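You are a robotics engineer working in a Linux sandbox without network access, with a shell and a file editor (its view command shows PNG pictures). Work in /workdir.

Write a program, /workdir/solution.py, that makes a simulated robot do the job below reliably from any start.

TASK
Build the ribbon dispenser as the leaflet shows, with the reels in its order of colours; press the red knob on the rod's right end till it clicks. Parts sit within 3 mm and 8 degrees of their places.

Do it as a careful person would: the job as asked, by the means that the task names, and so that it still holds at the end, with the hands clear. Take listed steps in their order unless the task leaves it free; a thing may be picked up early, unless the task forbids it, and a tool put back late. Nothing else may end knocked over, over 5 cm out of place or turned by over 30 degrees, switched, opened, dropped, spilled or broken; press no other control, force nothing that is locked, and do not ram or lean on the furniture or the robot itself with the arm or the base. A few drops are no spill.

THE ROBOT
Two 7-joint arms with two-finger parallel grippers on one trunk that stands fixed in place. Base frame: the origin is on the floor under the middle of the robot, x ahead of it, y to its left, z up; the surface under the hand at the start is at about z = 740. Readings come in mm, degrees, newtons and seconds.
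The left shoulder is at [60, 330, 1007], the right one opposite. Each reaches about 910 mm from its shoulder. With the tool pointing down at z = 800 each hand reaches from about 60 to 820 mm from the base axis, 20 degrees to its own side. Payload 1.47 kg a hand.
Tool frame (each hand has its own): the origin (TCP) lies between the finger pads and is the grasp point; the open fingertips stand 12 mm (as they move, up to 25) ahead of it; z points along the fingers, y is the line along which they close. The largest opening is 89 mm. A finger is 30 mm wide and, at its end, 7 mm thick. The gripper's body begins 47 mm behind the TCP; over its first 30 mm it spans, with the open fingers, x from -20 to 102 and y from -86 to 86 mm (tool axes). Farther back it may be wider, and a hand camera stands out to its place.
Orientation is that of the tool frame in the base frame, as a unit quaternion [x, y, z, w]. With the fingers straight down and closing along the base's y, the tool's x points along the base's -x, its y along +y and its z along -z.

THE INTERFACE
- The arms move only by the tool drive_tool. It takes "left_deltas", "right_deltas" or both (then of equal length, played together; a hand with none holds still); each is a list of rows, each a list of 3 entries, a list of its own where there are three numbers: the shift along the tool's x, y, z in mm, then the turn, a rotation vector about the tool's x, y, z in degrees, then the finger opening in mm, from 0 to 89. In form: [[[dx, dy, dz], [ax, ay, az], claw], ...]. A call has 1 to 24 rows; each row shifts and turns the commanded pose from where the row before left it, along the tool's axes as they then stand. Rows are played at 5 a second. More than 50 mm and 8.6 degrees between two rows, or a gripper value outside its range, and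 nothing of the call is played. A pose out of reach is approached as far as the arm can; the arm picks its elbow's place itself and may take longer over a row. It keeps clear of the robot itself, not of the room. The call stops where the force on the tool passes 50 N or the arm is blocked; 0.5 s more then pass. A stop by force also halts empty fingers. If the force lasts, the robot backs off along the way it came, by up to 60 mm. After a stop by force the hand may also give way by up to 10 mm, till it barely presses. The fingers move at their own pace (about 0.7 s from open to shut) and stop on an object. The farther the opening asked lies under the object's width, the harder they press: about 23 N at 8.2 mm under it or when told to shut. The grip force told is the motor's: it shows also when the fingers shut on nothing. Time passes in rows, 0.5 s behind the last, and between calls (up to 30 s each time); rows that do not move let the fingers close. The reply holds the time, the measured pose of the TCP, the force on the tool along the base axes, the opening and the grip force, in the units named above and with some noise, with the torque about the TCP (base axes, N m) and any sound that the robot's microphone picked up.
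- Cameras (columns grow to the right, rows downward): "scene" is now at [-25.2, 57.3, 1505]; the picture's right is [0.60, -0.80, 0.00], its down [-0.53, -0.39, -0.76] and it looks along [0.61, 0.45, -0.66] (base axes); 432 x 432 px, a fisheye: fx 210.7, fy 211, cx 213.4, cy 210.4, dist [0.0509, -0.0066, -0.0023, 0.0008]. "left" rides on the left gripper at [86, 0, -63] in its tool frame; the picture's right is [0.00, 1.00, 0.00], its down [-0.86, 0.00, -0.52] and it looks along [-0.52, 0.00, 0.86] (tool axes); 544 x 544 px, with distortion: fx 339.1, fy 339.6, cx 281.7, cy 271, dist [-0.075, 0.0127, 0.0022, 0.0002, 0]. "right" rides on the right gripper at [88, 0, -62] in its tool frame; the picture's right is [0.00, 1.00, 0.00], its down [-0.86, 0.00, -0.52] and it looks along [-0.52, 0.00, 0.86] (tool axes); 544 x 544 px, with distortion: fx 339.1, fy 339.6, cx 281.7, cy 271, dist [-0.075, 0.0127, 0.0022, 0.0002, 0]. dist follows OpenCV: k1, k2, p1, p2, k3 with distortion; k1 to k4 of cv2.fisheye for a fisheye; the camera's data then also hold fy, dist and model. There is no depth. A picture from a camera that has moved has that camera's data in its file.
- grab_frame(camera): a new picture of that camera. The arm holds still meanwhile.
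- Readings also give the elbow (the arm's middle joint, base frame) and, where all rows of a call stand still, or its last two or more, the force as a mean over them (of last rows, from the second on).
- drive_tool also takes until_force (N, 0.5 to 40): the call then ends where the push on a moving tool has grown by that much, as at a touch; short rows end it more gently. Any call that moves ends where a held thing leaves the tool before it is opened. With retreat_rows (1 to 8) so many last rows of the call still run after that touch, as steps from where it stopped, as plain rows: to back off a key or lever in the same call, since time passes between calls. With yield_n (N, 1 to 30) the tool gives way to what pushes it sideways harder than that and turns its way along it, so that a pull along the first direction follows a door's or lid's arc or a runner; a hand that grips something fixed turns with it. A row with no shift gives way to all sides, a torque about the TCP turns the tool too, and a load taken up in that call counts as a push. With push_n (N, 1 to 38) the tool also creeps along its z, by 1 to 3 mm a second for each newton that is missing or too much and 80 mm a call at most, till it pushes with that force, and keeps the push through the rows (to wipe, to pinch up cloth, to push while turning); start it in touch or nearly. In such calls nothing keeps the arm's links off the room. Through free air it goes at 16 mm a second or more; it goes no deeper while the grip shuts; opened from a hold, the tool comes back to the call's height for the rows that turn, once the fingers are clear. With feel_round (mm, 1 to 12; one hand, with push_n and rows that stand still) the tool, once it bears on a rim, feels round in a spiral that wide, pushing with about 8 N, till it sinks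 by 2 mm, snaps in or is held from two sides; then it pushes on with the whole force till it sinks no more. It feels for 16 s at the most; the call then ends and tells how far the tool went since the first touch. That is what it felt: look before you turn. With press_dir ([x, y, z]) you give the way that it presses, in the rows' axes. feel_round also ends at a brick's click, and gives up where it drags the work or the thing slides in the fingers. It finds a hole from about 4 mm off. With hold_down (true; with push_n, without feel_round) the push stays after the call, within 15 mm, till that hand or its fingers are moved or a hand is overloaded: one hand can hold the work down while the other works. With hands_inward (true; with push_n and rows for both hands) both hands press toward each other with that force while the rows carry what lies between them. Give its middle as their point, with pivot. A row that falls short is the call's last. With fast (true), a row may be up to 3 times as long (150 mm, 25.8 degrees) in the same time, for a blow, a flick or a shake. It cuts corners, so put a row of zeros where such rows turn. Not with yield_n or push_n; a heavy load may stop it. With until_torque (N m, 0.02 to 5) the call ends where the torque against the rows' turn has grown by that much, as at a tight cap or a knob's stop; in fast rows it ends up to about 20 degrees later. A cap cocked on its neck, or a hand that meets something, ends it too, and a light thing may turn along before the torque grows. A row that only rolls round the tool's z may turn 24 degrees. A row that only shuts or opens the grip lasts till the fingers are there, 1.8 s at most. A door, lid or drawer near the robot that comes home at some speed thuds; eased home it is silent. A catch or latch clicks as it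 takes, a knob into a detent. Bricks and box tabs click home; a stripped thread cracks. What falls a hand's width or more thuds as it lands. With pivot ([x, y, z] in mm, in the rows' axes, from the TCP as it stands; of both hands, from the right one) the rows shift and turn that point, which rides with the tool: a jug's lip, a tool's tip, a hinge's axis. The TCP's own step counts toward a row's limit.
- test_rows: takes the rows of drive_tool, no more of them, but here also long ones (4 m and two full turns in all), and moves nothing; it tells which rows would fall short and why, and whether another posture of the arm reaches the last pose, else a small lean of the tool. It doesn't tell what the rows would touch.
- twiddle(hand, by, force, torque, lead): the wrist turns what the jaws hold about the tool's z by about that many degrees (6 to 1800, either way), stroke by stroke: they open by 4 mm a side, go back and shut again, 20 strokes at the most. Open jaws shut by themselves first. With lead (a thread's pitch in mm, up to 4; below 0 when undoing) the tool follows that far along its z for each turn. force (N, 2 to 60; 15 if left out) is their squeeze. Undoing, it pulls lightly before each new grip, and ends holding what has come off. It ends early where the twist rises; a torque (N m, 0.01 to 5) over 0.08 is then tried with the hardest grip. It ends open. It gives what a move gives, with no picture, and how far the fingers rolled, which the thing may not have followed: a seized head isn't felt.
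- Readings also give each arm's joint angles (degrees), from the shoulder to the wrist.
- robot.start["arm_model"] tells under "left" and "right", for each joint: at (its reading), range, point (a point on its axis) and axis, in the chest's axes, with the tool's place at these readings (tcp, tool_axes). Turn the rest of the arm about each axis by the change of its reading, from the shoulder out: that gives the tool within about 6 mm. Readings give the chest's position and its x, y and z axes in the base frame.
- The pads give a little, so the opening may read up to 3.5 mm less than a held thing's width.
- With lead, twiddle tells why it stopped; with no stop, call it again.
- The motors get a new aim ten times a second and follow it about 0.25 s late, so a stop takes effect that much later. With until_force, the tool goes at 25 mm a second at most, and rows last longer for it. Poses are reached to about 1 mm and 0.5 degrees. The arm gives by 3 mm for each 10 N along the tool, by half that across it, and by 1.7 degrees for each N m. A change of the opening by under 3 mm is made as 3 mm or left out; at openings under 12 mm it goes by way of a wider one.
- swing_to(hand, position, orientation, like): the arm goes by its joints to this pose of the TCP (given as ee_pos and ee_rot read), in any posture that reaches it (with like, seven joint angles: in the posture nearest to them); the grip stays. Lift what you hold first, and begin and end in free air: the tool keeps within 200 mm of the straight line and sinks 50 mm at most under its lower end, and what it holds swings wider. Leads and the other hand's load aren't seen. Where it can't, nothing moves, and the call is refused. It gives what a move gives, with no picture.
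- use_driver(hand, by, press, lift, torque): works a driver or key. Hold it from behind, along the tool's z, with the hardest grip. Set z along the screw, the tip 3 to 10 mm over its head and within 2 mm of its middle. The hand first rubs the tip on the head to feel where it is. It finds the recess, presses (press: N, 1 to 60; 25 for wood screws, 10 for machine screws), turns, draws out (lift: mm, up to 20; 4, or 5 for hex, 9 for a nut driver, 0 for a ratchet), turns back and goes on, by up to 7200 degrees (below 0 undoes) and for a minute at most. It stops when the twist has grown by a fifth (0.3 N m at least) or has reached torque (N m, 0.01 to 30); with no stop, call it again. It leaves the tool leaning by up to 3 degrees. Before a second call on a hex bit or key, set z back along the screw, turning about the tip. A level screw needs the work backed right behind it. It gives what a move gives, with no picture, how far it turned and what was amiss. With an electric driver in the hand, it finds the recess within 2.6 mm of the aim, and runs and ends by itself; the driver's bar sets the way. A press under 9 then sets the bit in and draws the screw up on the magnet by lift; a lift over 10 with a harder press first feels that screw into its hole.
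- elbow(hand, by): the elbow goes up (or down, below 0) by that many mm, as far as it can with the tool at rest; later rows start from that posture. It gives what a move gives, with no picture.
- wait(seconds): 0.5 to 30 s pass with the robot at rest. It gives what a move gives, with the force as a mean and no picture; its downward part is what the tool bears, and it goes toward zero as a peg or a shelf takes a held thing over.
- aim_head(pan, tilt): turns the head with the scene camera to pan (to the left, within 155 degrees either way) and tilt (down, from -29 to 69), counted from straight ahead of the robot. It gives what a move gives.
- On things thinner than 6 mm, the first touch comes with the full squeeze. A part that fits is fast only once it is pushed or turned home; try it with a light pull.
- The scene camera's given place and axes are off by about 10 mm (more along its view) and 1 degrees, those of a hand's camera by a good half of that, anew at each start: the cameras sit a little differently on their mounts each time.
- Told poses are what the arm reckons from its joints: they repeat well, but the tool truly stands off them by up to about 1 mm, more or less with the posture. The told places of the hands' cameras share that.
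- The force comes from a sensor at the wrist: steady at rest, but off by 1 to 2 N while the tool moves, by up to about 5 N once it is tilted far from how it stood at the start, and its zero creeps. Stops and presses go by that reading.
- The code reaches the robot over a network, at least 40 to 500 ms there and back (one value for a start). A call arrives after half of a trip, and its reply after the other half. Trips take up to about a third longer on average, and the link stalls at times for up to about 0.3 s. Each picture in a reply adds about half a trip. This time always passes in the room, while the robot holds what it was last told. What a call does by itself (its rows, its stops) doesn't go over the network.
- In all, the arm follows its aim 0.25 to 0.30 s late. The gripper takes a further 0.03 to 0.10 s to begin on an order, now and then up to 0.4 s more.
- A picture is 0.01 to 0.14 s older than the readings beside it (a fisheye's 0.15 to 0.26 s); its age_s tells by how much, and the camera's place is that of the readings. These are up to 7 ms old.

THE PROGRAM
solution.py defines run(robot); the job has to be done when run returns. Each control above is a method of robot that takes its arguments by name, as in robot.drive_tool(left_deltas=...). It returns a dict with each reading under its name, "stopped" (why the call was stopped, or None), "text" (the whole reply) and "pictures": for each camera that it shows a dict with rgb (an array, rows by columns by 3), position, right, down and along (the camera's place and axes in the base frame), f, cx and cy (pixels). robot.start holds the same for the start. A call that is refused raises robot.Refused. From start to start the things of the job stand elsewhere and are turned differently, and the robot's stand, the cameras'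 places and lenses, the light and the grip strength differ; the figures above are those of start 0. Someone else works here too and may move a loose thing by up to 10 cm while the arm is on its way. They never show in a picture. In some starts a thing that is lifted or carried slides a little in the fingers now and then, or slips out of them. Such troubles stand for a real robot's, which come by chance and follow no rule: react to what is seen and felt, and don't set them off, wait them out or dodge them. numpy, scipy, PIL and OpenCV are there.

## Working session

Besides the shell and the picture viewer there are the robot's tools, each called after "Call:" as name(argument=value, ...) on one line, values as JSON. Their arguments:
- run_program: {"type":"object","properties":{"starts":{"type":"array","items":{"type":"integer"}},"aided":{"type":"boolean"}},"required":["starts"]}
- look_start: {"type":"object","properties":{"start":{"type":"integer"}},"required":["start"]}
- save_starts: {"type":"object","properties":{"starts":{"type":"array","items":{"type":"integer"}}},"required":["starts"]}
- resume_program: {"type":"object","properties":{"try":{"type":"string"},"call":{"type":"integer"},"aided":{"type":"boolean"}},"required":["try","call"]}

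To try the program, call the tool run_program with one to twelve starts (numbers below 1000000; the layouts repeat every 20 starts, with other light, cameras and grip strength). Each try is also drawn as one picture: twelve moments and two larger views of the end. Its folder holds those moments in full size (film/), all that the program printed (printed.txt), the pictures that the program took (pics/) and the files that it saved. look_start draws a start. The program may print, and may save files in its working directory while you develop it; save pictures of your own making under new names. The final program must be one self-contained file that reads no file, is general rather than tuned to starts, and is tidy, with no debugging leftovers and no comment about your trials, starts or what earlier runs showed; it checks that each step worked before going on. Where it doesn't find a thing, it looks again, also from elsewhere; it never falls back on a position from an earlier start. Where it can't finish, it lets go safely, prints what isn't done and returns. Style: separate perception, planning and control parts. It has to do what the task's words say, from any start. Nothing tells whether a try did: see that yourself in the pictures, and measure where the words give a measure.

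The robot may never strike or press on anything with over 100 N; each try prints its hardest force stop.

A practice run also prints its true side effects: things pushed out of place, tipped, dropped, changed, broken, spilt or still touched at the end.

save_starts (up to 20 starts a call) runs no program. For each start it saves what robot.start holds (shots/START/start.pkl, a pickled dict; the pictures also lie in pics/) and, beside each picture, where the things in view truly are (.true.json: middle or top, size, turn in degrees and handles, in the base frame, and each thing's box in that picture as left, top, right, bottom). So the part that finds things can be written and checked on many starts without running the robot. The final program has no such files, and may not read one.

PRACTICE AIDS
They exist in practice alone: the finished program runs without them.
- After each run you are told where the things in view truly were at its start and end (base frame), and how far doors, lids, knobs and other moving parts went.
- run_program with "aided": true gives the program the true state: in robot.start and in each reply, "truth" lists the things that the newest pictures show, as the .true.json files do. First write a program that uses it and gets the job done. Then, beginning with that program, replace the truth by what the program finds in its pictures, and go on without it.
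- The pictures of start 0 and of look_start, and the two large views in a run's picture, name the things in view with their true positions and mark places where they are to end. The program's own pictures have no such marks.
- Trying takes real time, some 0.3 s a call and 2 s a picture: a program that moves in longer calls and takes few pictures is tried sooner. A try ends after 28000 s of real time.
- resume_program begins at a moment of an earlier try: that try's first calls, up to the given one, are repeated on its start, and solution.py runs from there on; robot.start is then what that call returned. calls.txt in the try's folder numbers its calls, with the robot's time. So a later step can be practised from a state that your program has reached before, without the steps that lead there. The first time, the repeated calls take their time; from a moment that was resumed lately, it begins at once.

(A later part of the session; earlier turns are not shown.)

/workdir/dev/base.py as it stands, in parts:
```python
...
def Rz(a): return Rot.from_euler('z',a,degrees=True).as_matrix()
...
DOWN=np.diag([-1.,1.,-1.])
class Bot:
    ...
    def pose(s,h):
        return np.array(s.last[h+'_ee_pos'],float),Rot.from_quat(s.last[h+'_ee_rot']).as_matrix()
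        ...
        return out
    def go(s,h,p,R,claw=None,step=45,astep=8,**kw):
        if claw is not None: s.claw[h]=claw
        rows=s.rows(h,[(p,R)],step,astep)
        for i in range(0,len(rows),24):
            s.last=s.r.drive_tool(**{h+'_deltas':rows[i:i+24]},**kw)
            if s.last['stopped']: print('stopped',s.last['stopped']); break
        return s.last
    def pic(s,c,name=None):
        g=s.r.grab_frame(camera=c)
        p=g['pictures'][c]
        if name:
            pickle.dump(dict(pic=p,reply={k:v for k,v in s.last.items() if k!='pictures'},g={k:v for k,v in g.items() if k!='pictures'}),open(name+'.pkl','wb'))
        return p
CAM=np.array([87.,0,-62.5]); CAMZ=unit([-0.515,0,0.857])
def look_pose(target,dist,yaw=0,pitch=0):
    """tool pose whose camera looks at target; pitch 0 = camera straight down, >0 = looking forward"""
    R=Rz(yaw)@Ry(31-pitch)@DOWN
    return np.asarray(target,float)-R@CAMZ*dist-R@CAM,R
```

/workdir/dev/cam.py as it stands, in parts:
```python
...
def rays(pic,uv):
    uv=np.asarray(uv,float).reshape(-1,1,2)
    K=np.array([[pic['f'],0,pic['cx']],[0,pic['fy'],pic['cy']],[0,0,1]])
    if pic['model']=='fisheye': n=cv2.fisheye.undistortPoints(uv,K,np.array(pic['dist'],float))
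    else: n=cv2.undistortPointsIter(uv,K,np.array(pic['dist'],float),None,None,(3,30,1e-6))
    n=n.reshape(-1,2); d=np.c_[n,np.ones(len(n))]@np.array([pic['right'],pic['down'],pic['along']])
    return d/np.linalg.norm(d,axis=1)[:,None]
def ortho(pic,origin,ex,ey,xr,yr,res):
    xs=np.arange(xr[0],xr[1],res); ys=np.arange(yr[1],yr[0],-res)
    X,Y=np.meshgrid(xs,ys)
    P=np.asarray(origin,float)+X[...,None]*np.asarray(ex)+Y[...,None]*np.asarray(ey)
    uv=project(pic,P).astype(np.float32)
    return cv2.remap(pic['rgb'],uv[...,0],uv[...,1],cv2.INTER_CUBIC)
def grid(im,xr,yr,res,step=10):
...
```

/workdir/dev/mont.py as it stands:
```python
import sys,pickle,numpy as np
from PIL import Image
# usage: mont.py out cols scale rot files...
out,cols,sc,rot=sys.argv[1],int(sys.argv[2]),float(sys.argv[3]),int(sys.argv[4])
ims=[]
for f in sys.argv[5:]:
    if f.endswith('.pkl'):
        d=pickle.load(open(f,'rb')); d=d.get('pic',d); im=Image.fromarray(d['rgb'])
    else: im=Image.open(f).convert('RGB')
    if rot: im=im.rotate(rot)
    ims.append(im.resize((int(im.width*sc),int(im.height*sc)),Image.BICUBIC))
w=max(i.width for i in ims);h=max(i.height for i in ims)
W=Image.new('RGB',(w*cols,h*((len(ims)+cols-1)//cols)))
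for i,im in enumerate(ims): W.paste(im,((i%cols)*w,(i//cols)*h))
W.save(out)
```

View /workdir/pics/a.png

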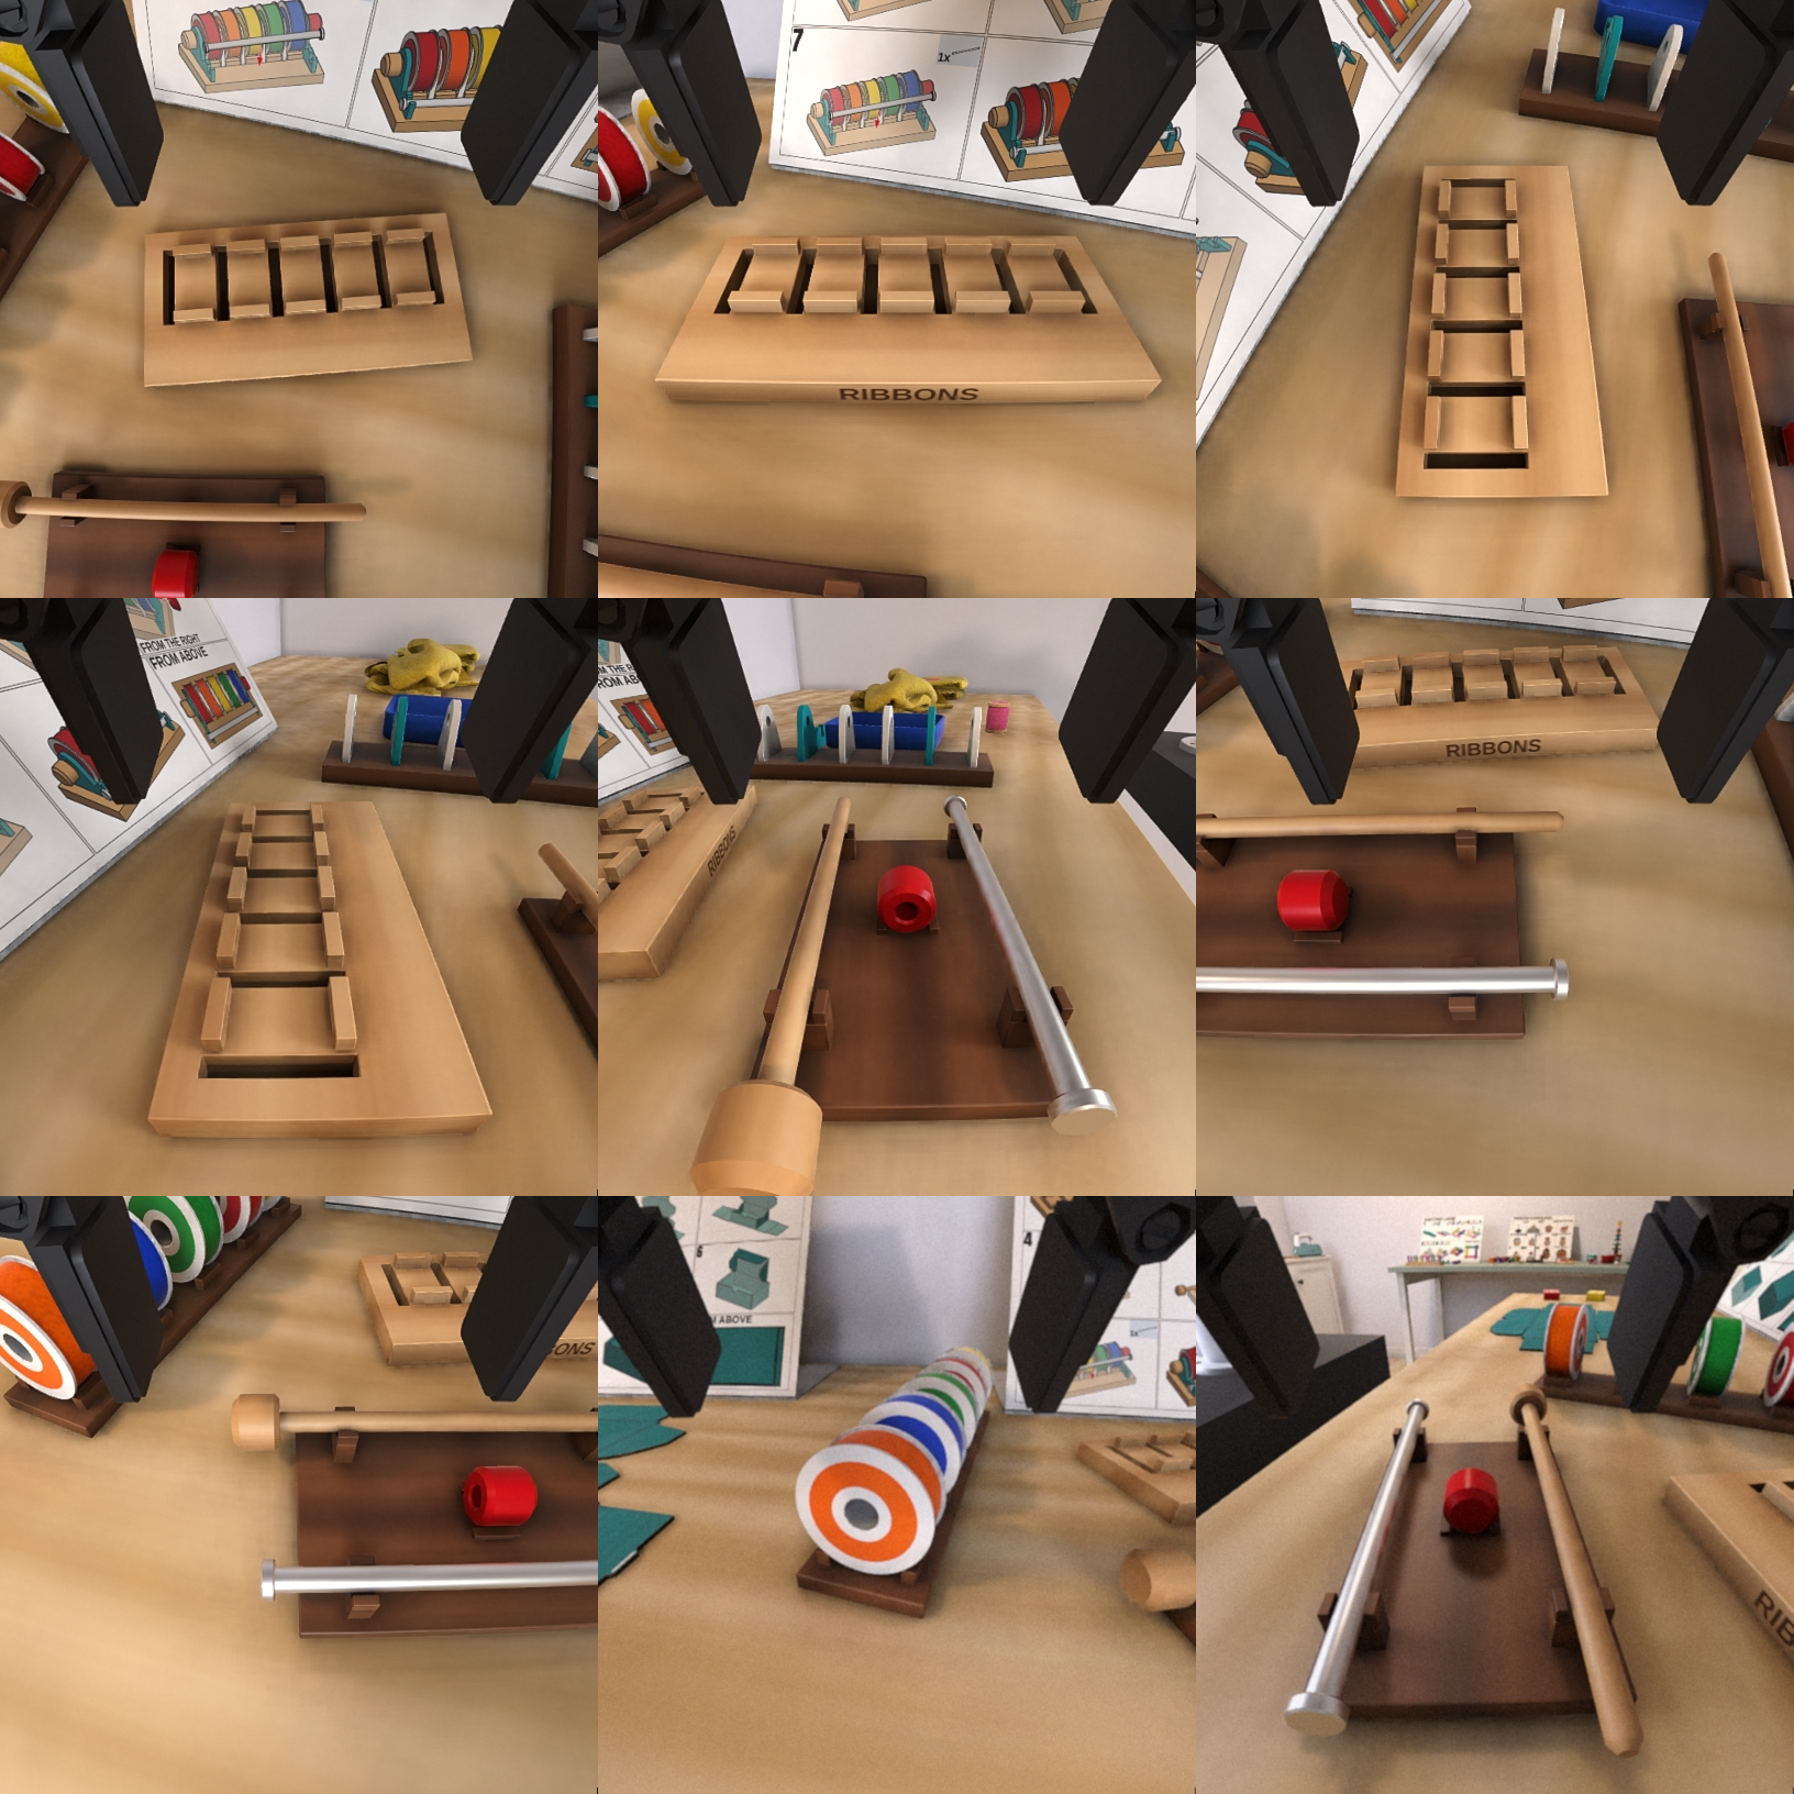

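```bash
cd /workdir; cat > dev/ba.py <<'EOF'
import sys; sys.path.insert(0,'/workdir/dev')
from cam import *
import pickle,glob,itertools
from scipy.spatial.transform import Rotation as Rot
from scipy.optimize import least_squares
from scipy.sparse import lil_matrix
np.set_printoptions(precision=3,suppress=True,linewidth=200)
def adj(pic,m,intr=(0,0,0,0),e=None):
    A=np.array([pic['right'],pic['down'],pic['along']]).T
    U,_,V=np.linalg.svd(A); A=U@V
    q=dict(pic); pos=pic['position']+A@m[:3]; B=A@Rot.from_rotvec(m[3:6],degrees=True).as_matrix()
    if e is not None: pos=pos+e[:3]; B=Rot.from_rotvec(e[3:],degrees=True).as_matrix()@B
    q.update(position=pos,right=B[:,0],down=B[:,1],along=B[:,2],f=pic['f']*(1+intr[0]/100),fy=pic['fy']*(1+intr[0]/100),cx=pic['cx']+intr[1],cy=pic['cy']+intr[2],dist=np.array(pic['dist'])+[intr[3]/100,0,0,0,0])
    return q
def tri(pics,uvs):
    A=np.zeros((3,3));b=np.zeros(3)
    for p,uv in zip(pics,uvs):
        d=rays(p,uv)[0]; M=np.eye(3)-np.outer(d,d); A+=M; b+=M@p['position']
    return np.linalg.solve(A+1e-9*np.eye(3),b)
if __name__=='__main__':
    hand=sys.argv[1]; files=sys.argv[2:]
    D=[pickle.load(open(f,'rb')) for f in files]; P=[d['pic'] for d in D]
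    for d in D:
        p=d['pic']; r=d['reply']; R=Rot.from_quat(r[hand+'_ee_rot']).as_matrix()
        print(R.T@(p['position']-r[hand+'_ee_pos']),R.T@p['right'],R.T@p['along'])
    sift=cv2.SIFT_create(3000,contrastThreshold=0.015,enable_precise_upscale=True)
    F=[]
    for p in P:
        g=cv2.cvtColor(p['rgb'],cv2.COLOR_RGB2GRAY); m=np.full(g.shape,255,np.uint8); m[330:,:170]=0; m[330:,380:]=0
        k,de=sift.detectAndCompute(g,m); F.append((np.array([x.pt for x in k]),de))
    M=[]
    bf=cv2.BFMatcher()
    for i,j in itertools.combinations(range(len(P)),2):
        mm=[a for a,b in bf.knnMatch(F[i][1],F[j][1],k=2) if a.distance<0.7*b.distance]
        if len(mm)<6: continue
        a=F[i][0][[m.queryIdx for m in mm]]; b=F[j][0][[m.trainIdx for m in mm]]
        M.append((i,j,a,b))
    def res(x,per=True):
        Q=[adj(p,x[:6],x[6:10],x[10+6*i:16+6*i] if per else None) for i,p in enumerate(P)]
        out=[]
        for i,j,a,b in M:
            da=rays(Q[i],a); db=rays(Q[j],b); t=Q[j]['position']-Q[i]['position']
            n=np.cross(da,db); e=n@t
            out.append(340*e/np.sqrt((np.cross(t,da)**2).sum(1)+(np.cross(t,db)**2).sum(1)))
        return np.concatenate(out)
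    x=np.zeros(10+6*len(P))
    for fs in (5,2,.7):
        s=least_squares(lambda y:np.r_[res(np.r_[y,np.zeros(4)],False),y/np.array([10]*3+[1]*3)],x[:6],loss='cauchy',f_scale=fs); x[:6]=s.x
    r=res(x,False); print('mount',x[:6],len(r),(abs(r)<2).sum(),np.median(abs(r[abs(r)<2])))
    k=0;M2=[]
    for i,j,a,b in M:
        ok=abs(r[k:k+len(a)])<2.5; k+=len(a)
        if ok.sum()>=5 and ok.mean()>0.4: M2.append((i,j,a[ok],b[ok]))
    M=M2
    s=least_squares(lambda y:np.r_[res(y,False),y/np.array([10]*3+[1]*3+[10]*4)],x[:10],loss='cauchy',f_scale=.5); x[:10]=s.x
    r=res(x,False); print('+intr',x[:10],len(r),np.median(abs(r)))
    sig=np.r_[[10]*3,[1]*3,[10]*4,np.tile([.5,.5,.5,.1,.1,.1],len(P))]
    s=least_squares(lambda y:np.r_[res(y),0.3*y/sig],x,loss='cauchy',f_scale=.5,max_nfev=15); x=s.x
    r=res(x); print('+per',x[:10],np.median(abs(r))); print(x[10:].reshape(-1,6))
    print(np.sqrt(np.diag(np.linalg.inv(s.jac.T@s.jac)))[:10]*.3)
    pickle.dump({f.split('/')[-1][:-4]:adj(p,x[:6],x[6:10],x[10+6*i:16+6*i]) for i,(f,p) in enumerate(zip(files,P))},open(f'/workdir/dev/cal_{hand}.pkl','wb'))
EOF
time python3 dev/ba.py right runs/005_start1/r*.pkl
```

```text
[ 86.488  -0.498 -62.723] [ 0.     1.    -0.001] [-0.517  0.001  0.856]
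[ 86.328  -0.252 -62.71 ] [-0.001  1.     0.   ] [-0.516 -0.001  0.856]
[ 87.082  -0.417 -62.749] [ 0.     1.    -0.001] [-0.518  0.001  0.855]
[ 86.559  -0.356 -62.569] [0.    1.    0.001] [-0.517 -0.     0.856]
[ 85.828  -0.429 -63.013] [-0.001  1.    -0.001] [-0.517  0.     0.856]
[ 86.104  -0.639 -62.836] [ 0.     1.    -0.002] [-0.516  0.001  0.857]
[ 85.745  -0.452 -62.509] [-0.  1. -0.] [-0.517  0.     0.856]
[ 85.417   0.13  -62.888] [0.002 1.    0.001] [-0.517 -0.     0.856]
[ 85.512  -0.238 -63.23 ] [-0.     1.    -0.001] [-0.516  0.     0.857]
[ 85.787  -0.396 -63.002] [-0.001  1.    -0.002] [-0.516  0.001  0.857]
[ 85.757  -0.606 -62.947] [0.    1.    0.001] [-0.516 -0.001  0.857]
[ 86.24   -0.694 -62.949] [-0.001  1.    -0.   ] [-0.516 -0.     0.857]
[ 86.654  -0.468 -62.371] [-0.     1.    -0.001] [-0.517  0.001  0.856]
[ 86.815  -0.524 -62.731] [-0.001  1.    -0.001] [-0.518  0.001  0.856]
[ 86.979  -0.127 -62.435] [-0.001  1.    -0.   ] [-0.518 -0.001  0.855]
[ 86.472  -0.686 -62.88 ] [ 0.001  1.    -0.002] [-0.515  0.002  0.857]
[ 86.832  -0.403 -63.07 ] [-0.  1. -0.] [-0.517  0.     0.856]
[ 86.831  -0.738 -62.898] [ 0.     1.    -0.002] [-0.518  0.002  0.855]
[ 85.919  -0.66  -62.997] [-0.001  1.    -0.001] [-0.516 -0.     0.857]
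[ 85.517  -0.812 -62.779] [-0.     1.    -0.002] [-0.517  0.001  0.856]
mount [ 6.982 -1.41   5.163 -0.378  0.273  0.213] 2909 1007 0.2866358368726478
+intr [ 6.851 -1.571  4.437 -0.376  0.213  0.213  0.29  -0.613 -0.246  0.252] 849 0.27753205197751674
+per [ 7.219 -1.704  4.535 -0.496  0.06   0.237  0.598 -0.782  0.212  0.044] 0.2114754593943685
[[-0.747  0.116  0.025 -0.041 -0.042  0.036]
 [-0.241 -0.579  0.05   0.07   0.069  0.031]
 [ 0.142  0.028 -0.429 -0.05  -0.079  0.043]
 [ 0.038 -0.273  0.223  0.011  0.116  0.006]
 [ 0.479  0.106 -0.551 -0.041  0.035 -0.044]
 [-0.011  0.121  0.161 -0.022 -0.007  0.023]
 [-0.516  0.195 -0.059 -0.071 -0.179  0.04 ]
 [-0.006 -0.083 -0.397  0.03  -0.029 -0.01 ]
 [-0.002 -0.167 -0.079  0.034 -0.073 -0.02 ]
 [-0.14   0.04  -0.119  0.03   0.07   0.009]
 [-0.    -0.     0.     0.    -0.     0.   ]
 [-0.021  0.263  0.072  0.052 -0.011 -0.009]
 [ 0.115  0.211  0.368  0.001 -0.021 -0.052]
 [ 0.458  0.273 -0.099  0.031  0.088 -0.071]
 [-0.194 -0.278  2.184 -0.021 -0.186 -0.046]
 [ 0.033 -0.078 -0.098 -0.013  0.018 -0.027]
 [ 0.52   0.033 -0.053 -0.03  -0.043 -0.029]
 [-0.639  0.023  0.307  0.021 -0.035  0.045]
 [ 0.     0.    -0.    -0.    -0.     0.   ]
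 [ 0.486 -0.125  0.173  0.001  0.072  0.03 ]]
[0.331 0.504 1.003 0.129 0.096 0.105 0.335 0.578 0.962 0.214]
real	0m12.475s
user	0m15.914s
sys	0m0.302s
```

```bash
cd /workdir; python3 dev/ba.py left runs/005_start1/l*.pkl | tail -13; python3 - <<'EOF'
import sys; sys.path.insert(0,'/workdir/dev')
from cam import *
from base import *
from PIL import Image
C=pickle.load(open('dev/cal_right.pkl','rb'))
R=Rz(-71)
xr,yr=(-100,100),(-52,52);res=0.13
ims=[grid(ortho(C[k],[543,64,z],R[:,0],R[:,1],xr,yr,res),xr,yr,res) for k,z in(('rb8',754),('rb1',754))]
Image.fromarray(np.vstack(ims)).save('pics/a.png')
EOF
```

```text
mount [-5.708  1.661  0.879 -0.013 -0.088  0.567] 634 187 0.30915349753025345
+intr [-3.693  3.239  3.675  0.049 -0.484  0.734 -0.962  0.241  1.429 -0.311] 127 0.24235063300643958
+per [-4.059  5.614  3.003  0.374 -0.2    0.749 -1.164  1.368  1.468 -0.764] 0.21597434458988418
[[ 0.008  0.123 -0.086  0.043  0.022 -0.04 ]
 [-0.029 -0.127 -0.125  0.007  0.016 -0.008]
 [ 0.029  0.127  0.125  0.001 -0.013  0.003]
 [ 0.029 -0.098  0.053 -0.032 -0.023  0.04 ]
 [-0.072  0.057 -0.224 -0.006  0.022 -0.06 ]
 [ 0.07  -0.03   0.03   0.052 -0.023 -0.019]
 [-0.035 -0.05   0.226 -0.05  -0.006  0.106]
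 [ 0.     0.     0.     0.     0.     0.   ]
 [ 0.     0.     0.     0.     0.     0.   ]]
[0.828 1.91  3.383 0.391 0.223 0.202 0.944 1.289 3.355 0.527]
```

View /workdir/pics/a.png

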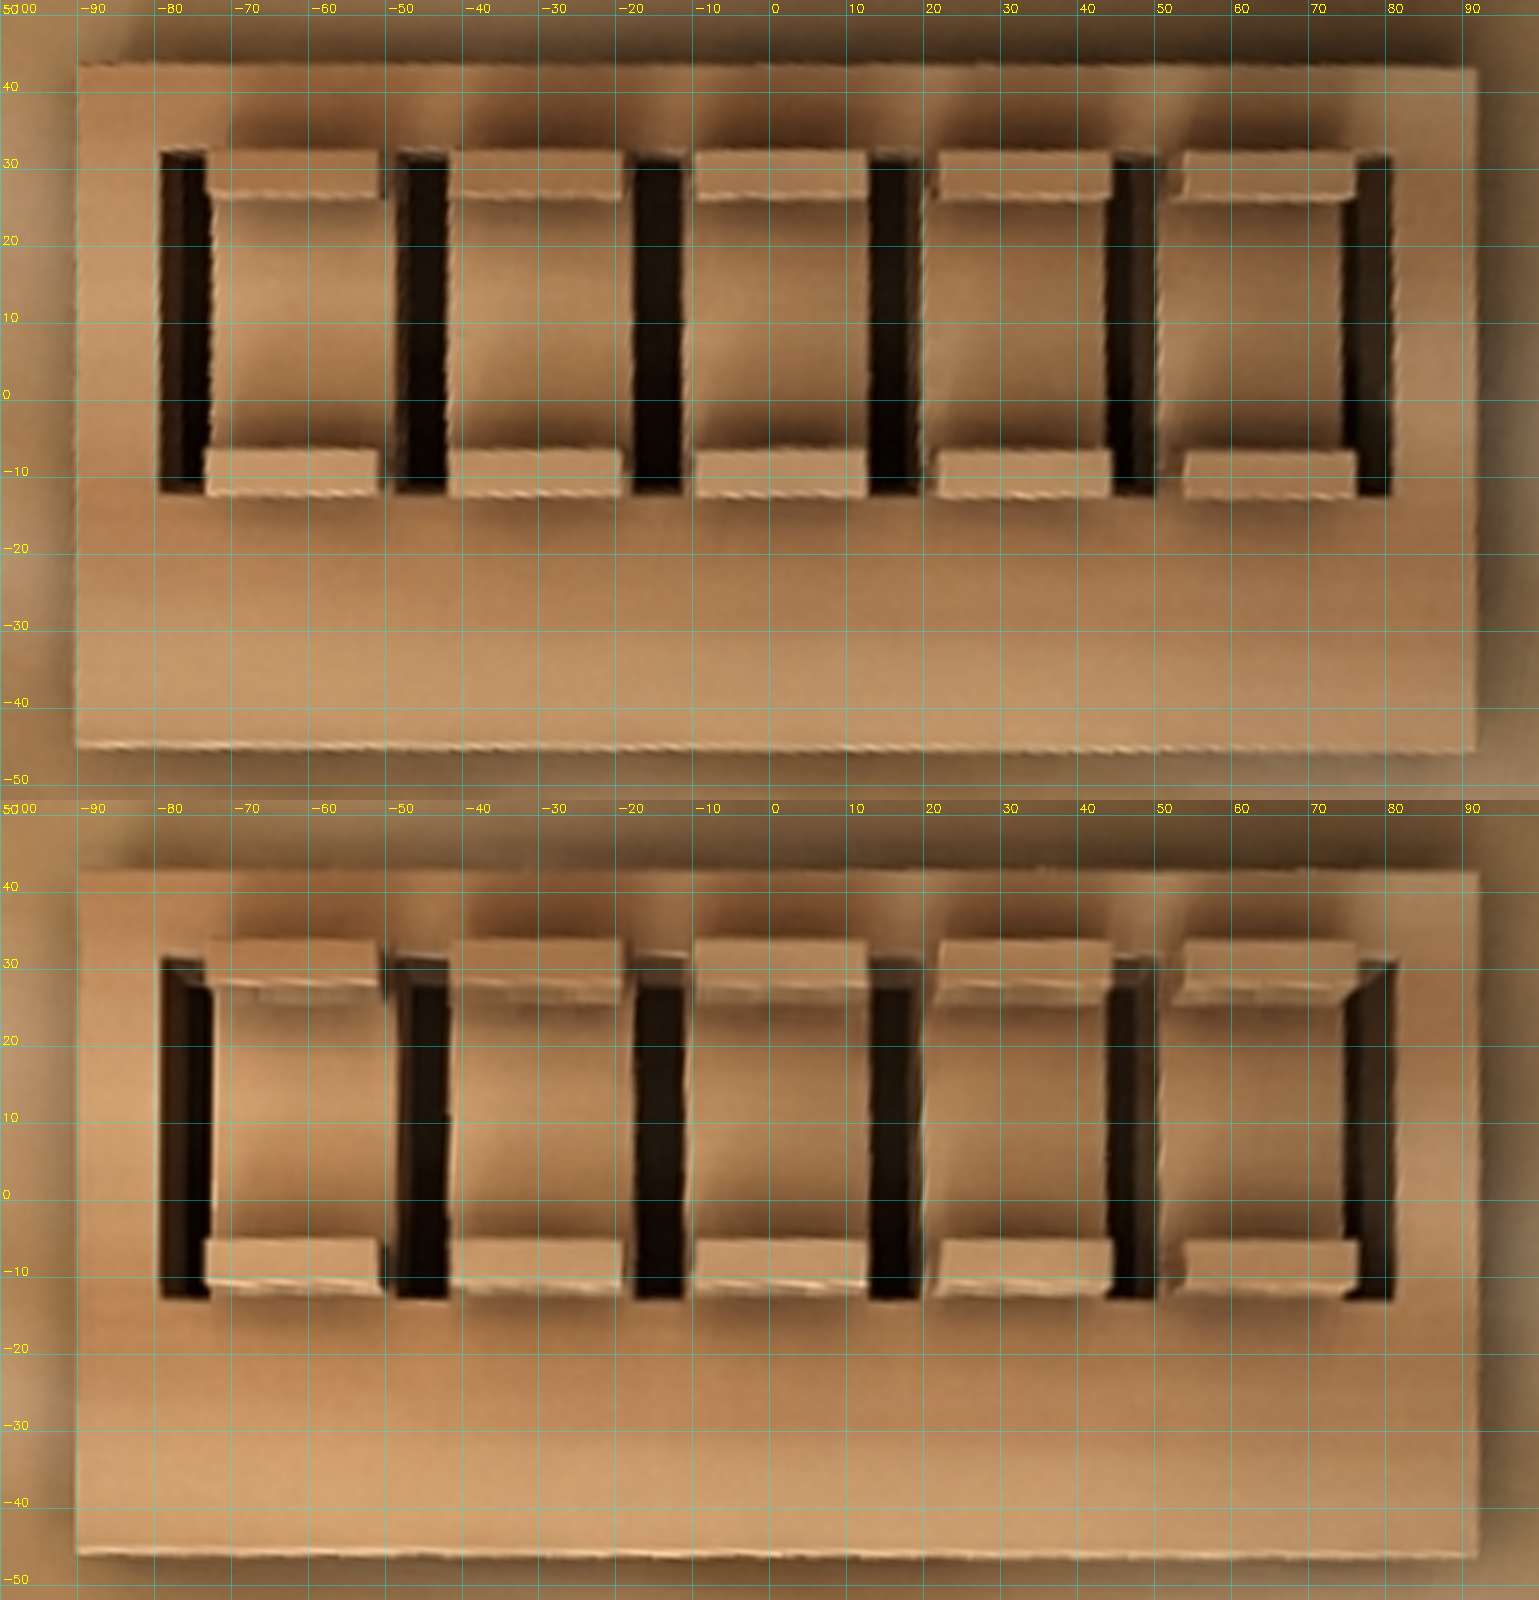

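```bash
cd /workdir && python3 - <<'EOF'
s=open('dev/base.py').read()
s=s.replace("        s.n=0\n","        s.cmd={h:s.pose(h) for h in s.claw}\n")
s=s[:s.index("    def go(")]+'''    def go(s,h,p,R,claw=None,step=45,astep=8,**kw):
        if claw is not None: s.claw[h]=claw
        rows=s.rows(h,[(p,R)],step,astep,start=s.cmd[h])
        s.cmd[h]=(np.array(p,float),R)
        for i in range(0,len(rows),24):
            s.last=s.r.drive_tool(**{h+'_deltas':rows[i:i+24]},**kw)
            if s.last['stopped']: print('stopped',s.last['stopped']); s.cmd[h]=s.pose(h); break
        return s.last
    def grip(s,h,w):
        s.claw[h]=w; s.last=s.r.drive_tool(**{h+'_deltas':[[[0,0,0],[0,0,0],w]]}); return s.last
    def say(s,h,tag=''):
        r=s.last; p,R=s.pose(h)
        print(tag,'t',r['t'],'p',p,'err',p-s.cmd[h][0],Rot.from_matrix(R@s.cmd[h][1].T).as_rotvec(degrees=True),'F',r[h+'_force'],'M',r[h+'_moment'],'w',r[h+'_gripper_width'],r[h+'_finger_force'],[ (k,v) for k,v in r.items() if not k.startswith(('left','right','chest','head','text','truth','pictures','stopped')) and k!='t'])
'''+s[s.index("    def pic("):]
open('dev/base.py','w').write(s)
EOF
cat dev/base.py > solution.py; cat >> solution.py <<'EOF'
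def run(robot):
    np.set_printoptions(precision=2,suppress=True,linewidth=200)
    b=Bot(robot)
    T={t['name']:t for t in robot.start['truth']}
    B=np.array(T['dispenser board']['centre']); by=T['dispenser board']['yaw']
    C=[t for t in robot.start['truth'] if t['name'] in('end cheek','reel divider')]
    C.sort(key=lambda c:c['centre'][0])
    b.go('left',[400,350,1000],Rz(60)@DOWN)
    for k,slot in((1,5),(0,3)):
        t=C[k]; y=t['yaw']; c=np.array(t['centre'])+(Rz(y)@[0,15,0] if 'cheek' in t['name'] else 0)
        R=Rz(y-90)@DOWN
        b.go('right',[c[0],c[1],900],R,claw=22); b.say('right','over')
        b.go('right',[c[0],c[1],796],R,step=20); b.say('right','down')
        b.pic('right',f'p{k}_open')
        b.grip('right',0); b.say('right','grip')
        b.pic('right',f'p{k}_shut')
        b.go('right',[c[0],c[1],830],R,step=10); b.say('right','up')
        b.go('right',[c[0],c[1],880],R)
        R=Rz(-180)@DOWN
        H=np.array([450,-20,860.])
        b.go('right',H,R); b.say('right','show')
        b.pic('right',f'p{k}_own')
        for i,(d,yy,pt) in enumerate([(190,270,70),(190,240,60),(200,305,60)]):
            p,Q=look_pose(H-[0,0,25],d,yy,pt)
            if k==1 and i==0:
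                b.go('left',[400,350,1000],Rz(170)@DOWN); b.go('left',[400,300,1000],Rz(270)@DOWN)
            b.go('left',p,Q); b.say('left','look')
            b.pic('left',f'p{k}_l{i}')
        b.go('left',[400,330,950],Rz(270)@DOWN)
        S=B+Rz(by)@[-77.5+31*slot,10,0]
        R=Rz(by+(270 if k==0 else 90))@DOWN if k==0 else Rz(by+90)@DOWN
        if k==1:
            b.go('right',H,Rz(-90)@DOWN)
            R=Rz(by+90)@DOWN
            # arm of the cheek is on the camera's far side in this grasp
            R=Rz(by-90)@DOWN
        b.go('right',[S[0],S[1],860],R)
        b.go('right',[S[0],S[1],812],R); b.say('right','above')
        b.pic('right',f'p{k}_above')
        b.go('right',[S[0],S[1],794],R,step=2,until_force=4); b.say('right','in'); print(b.last['text'].split('head pan')[1])
        b.pic('right',f'p{k}_in')
        if b.pose('right')[0][2]>800:
            b.last=robot.drive_tool(right_deltas=[[[0,0,0],[0,0,0],0]]*2,push_n=8,feel_round=3); b.cmd['right']=b.pose('right'); b.say('right','feel'); print(b.last['stopped'],b.last['text'].split('head pan')[1])
        b.grip('right',16); b.say('right','open')
        p,R=b.cmd['right']; b.go('right',p+[0,0,90],R,step=20)
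        b.pic('right',f'p{k}_after')
    H=np.array([450,-100,900.]); b.go('right',H,Rz(-90)@DOWN)
    p,Q=look_pose(H+[0,0,10],230,270,80); b.go('right',H,Rz(-180)@DOWN);b.go('right',H,Rz(-270)@DOWN); b.go('left',p,Q)
    for w in (0,22,56,89):
        b.grip('right',w); b.say('right','w'); b.pic('left',f'g{w}_l'); b.pic('right',f'g{w}_r')
EOF
```

```text
(no output)
```

Call:
run_program(starts=[1], aided=true)

```text
start 1: the program ran to its end; ended at 87 s after 68 calls; force stops 0; side effects: none; picture: runs/006_start1/film.png
truly, at the start (base frame, mm): dispenser board middle [543.0, 64.0, 750.0], turned -71.0 degrees; end cheek middle [414.0, -155.0, 771.0], turned 6.0 degrees; reel divider middle [375.0, -144.0, 771.0], turned 6.0 degrees; reel divider middle [450.0, -136.0, 771.0], turned 6.0 degrees; reel divider middle [488.0, -131.0, 771.0], turned 6.0 degrees; reel divider middle [563.0, -123.0, 771.0], turned 6.0 degrees; end cheek middle [527.0, -142.0, 771.0], turned 6.0 degrees; ribbon reel middle [571.0, 263.0, 778.0], turned -10.0 degrees; ribbon reel middle [412.0, 292.0, 778.0], turned 170.0 degrees; ribbon reel middle [625.0, 254.0, 778.0], turned 170.0 degrees; ribbon reel middle [518.0, 273.0, 778.0], turned 170.0 degrees; ribbon reel middle [465.0, 282.0, 778.0], turned 170.0 degrees; reel rod middle [417.0, 101.0, 764.0], turned -166.0 degrees; guide bar middle [356.0, 83.0, 764.0], turned -166.0 degrees; rod knob middle [387.0, 90.0, 759.0], turned -166.0 degrees; reel holder middle [518.0, 273.0, 747.0], turned -10.0 degrees
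truly, at the end (base frame, mm): dispenser board middle [543.0, 64.0, 750.0], turned -71.0 degrees; end cheek middle [564.0, -10.0, 771.0], turned -71.0 degrees; reel divider middle [558.0, 53.0, 771.0], turned -71.0 degrees; reel divider middle [452.0, -135.0, 771.0], turned 6.0 degrees; reel divider middle [489.0, -131.0, 771.0], turned 6.0 degrees; reel divider middle [565.0, -123.0, 771.0], turned 6.0 degrees; end cheek middle [529.0, -142.0, 771.0], turned 6.0 degrees; ribbon reel middle [571.0, 263.0, 778.0], turned -10.0 degrees; ribbon reel middle [412.0, 292.0, 778.0], turned 170.0 degrees; ribbon reel middle [625.0, 254.0, 778.0], turned 170.0 degrees; ribbon reel middle [518.0, 273.0, 778.0], turned 170.0 degrees; ribbon reel middle [465.0, 282.0, 778.0], turned 170.0 degrees; reel rod middle [417.0, 101.0, 764.0], turned -166.0 degrees; guide bar middle [356.0, 83.0, 764.0], turned -166.0 degrees; rod knob middle [387.0, 90.0, 759.0], turned -166.0 degrees; upright holder middle [470.0, -133.0, 747.0], turned 6.0 degrees
truly, parts that move: teal mailer right inner wall turns from 90 (shut) to 0 (open) degrees: -0 at the start, -0 to -0 on the way, -0 at the end
0.6]
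stopped in row 9 (right hand): the force on the tool changed by as much as was asked; the commanded pose now lies on the row's line, as far along as the tool got
open t 40.4 p [577.7  -6.1 796.2] err [0. 0. 0.] [0. 0. 0.] F [0.3, 0.3, 0.1] M [-0.05, 0.05, 0.0] w 16.0 0.0 []
over t 44.9 p [ 374.9 -145.2  899.2] err [-0.1 -1.2 -0.8] [ 0.26 -0.23  0.32] F [0.5, -0.1, 0.0] M [0.02, 0.08, 0.01] w 22.0 0.1 []
down t 46.7 p [ 375.  -144.7  796.2] err [ 0.  -0.7  0.2] [0.08 0.09 0.16] F [0.4, 0.0, 0.5] M [0.01, 0.05, 0.01] w 22.0 0.1 []
grip t 48.2 p [ 374.7 -144.9  795.8] err [-0.3 -0.9 -0.2] [0.08 0.09 0.32] F [-0.5, 0.2, 0.4] M [-0.04, 0.06, 0.02] w 6.0 27.7 []
up t 49.8 p [ 375.4 -144.6  830.7] err [ 0.4 -0.6  0.7] [0.16 0.01 0.32] F [0.4, -0.1, -0.1] M [0.01, 0.06, 0.01] w 6.0 27.6 []
show t 53.9 p [450.3 -20.  860.4] err [0.3 0.  0.4] [-0.    0.11  0.34] F [0.0, 0.1, 0.2] M [-0.01, 0.0, 0.01] w 6.0 27.4 []
look t 56.2 p [450.5  51.7 906.1] err [ 0.5   0.1  -0.05] [ 0.18 -0.1   0.21] F [-0.8, -0.3, -0.2] M [0.02, -0.1, 0.09] w 88.8 0.2 []
look t 57.8 p [479.8  30.9 917.6] err [0.72 0.53 0.09] [ 0.07 -0.08 -0.03] F [-0.1, -0.1, 0.1] M [0.0, -0.02, 0.03] w 88.8 0.1 []
look t 60.4 p [422.3  42.1 920.6] err [10.63  7.37 -1.91] [-1.33  4.32  2.24] F [26.8, 5.9, -8.0] M [-0.5, 2.66, 0.39] w 88.8 0.0 []
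above t 65.1 p [557.5  52.9 812.9] err [-0.   0.3  0.9] [ 0.15 -0.21  0.11] F [0.1, 0.0, -0.1] M [0.01, 0.01, 0.0] w 6.0 27.8 []
stopped stopped in row 9 (right hand): the force on the tool changed by as much as was asked; the commanded pose now lies on the row's line, as far along as the tool got
in t 67.7 p [557.9  52.5 798.7] err [0. 0. 0.] [0. 0. 0.] F [0.3, 0.2, 0.3] M [-0.06, 0.02, 0.0] w 6.0 27.5 []
, tilt: [15.1, 60.6]
stopped in row 9 (right hand): the force on the tool changed by as much as was asked; the commanded pose now lies on the row's line, as far along as the tool got
open t 68.9 p [557.9  52.5 798.7] err [0. 0. 0.] [0. 0. 0.] F [0.1, 0.1, -0.1] M [-0.01, 0.02, 0.0] w 16.0 0.1 []
w t 82.5 p [450.5 -99.8 900.2] err [0.5 0.2 0.2] [0.24 0.08 0.32] F [0.1, 0.2, 0.2] M [-0.03, 0.01, 0.0] w 0.0 22.5 []
w t 83.9 p [450.5 -99.8 900.2] err [0.5 0.2 0.2] [0.24 0.08 0.32] F [0.0, 0.2, 0.1] M [-0.03, 0.0, 0.0] w 22.0 0.0 []
w t 85.5 p [450.5 -99.8 900.2] err [0.5 0.2 0.2] [0.24 0.08 0.32] F [0.3, 0.1, 0.0] M [-0.01, 0.04, 0.0] w 56.0 0.1 []
w t 86.9 p [450.5 -99.8 900.2] err [0.5 0.2 0.2] [0.24 0.08 0.32] F [0.2, 0.0, 0.1] M [0.0, 0.03, 0.0] w 88.8 0.1 []
```

```bash
cd /workdir; R=runs/006_start1; head -14 $R/printed.txt; python3 dev/mont.py pics/a.png 3 1.1 180 $R/p1_{l0,l1,own}.pkl $R/p0_{l0,l1,above}.pkl $R/g{0,56,89}_l.pkl
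```

```text
over t 5.1 p [ 412.6 -140.8  899.5] err [ 0.17 -0.72 -0.5 ] [-0.02  0.32 -0.09] F [-0.2, -0.4, -0.1] M [0.06, -0.03, 0.0] w 21.6 0.0 []
down t 7.0 p [ 411.7 -140.3  796.3] err [-0.73 -0.22  0.3 ] [0.   0.   0.08] F [-0.1, -0.2, -0.1] M [0.03, -0.02, 0.0] w 21.6 0.0 []
grip t 8.4 p [ 411.7 -140.3  796.6] err [-0.73 -0.22  0.6 ] [ 0.01 -0.16  0.08] F [0.1, -0.1, 0.0] M [0.02, 0.02, 0.01] w 6.0 27.1 []
up t 10.0 p [ 412.2 -140.3  830.4] err [-0.23 -0.22  0.4 ] [ 0.01 -0.16  0.08] F [0.1, -0.5, -0.1] M [0.07, 0.01, 0.0] w 6.0 27.7 []
show t 14.2 p [449.6 -20.6 860.2] err [-0.4 -0.6  0.2] [ 0.23 -0.34 -0.  ] F [0.2, -0.4, -0.3] M [0.05, 0.02, 0.0] w 6.0 27.2 []
look t 23.2 p [449.9  51.7 905.8] err [-0.1   0.1  -0.35] [ 0.18  0.15 -0.05] F [-0.4, -0.1, -0.1] M [-0.02, -0.07, 0.07] w 88.8 0.0 []
look t 24.9 p [479.   30.4 917.7] err [-0.08  0.03  0.19] [ 0.11  0.07 -0.07] F [-0.2, -0.1, 0.5] M [0.01, -0.04, 0.02] w 88.8 0.1 []
look t 27.5 p [422.1  42.4 920. ] err [10.43  7.67 -2.51] [-1.53  4.3   2.43] F [25.8, 5.5, -7.2] M [-0.46, 2.55, 0.41] w 88.8 0.0 []
above t 36.3 p [578.1  -5.7 811.9] err [ 0.41  0.32 -0.1 ] [-0.11 -0.02 -0.24] F [0.0, 0.3, 0.0] M [-0.04, -0.02, 0.0] w 6.0 27.3 []
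stopped stopped in row 9 (right hand): the force on the tool changed by as much as was asked; the commanded pose now lies on the row's line, as far along as the tool got
in t 39.1 p [577.7  -6.1 796.2] err [0. 0. 0.] [0. 0. 0.] F [0.4, 0.2, 0.3] M [-0.04, 0.02, 0.0] w 6.0 26.9 []
, tilt: [15.1, 60.6]
stopped in row 9 (right hand): the force on the tool changed by as much as was asked; the commanded pose now lies on the row's line, as far along as the tool got
open t 40.4 p [577.7  -6.1 796.2] err [0. 0. 0.] [0. 0. 0.] F [0.3, 0.3, 0.1] M [-0.05, 0.05, 0.0] w 16.0 0.0 []
```

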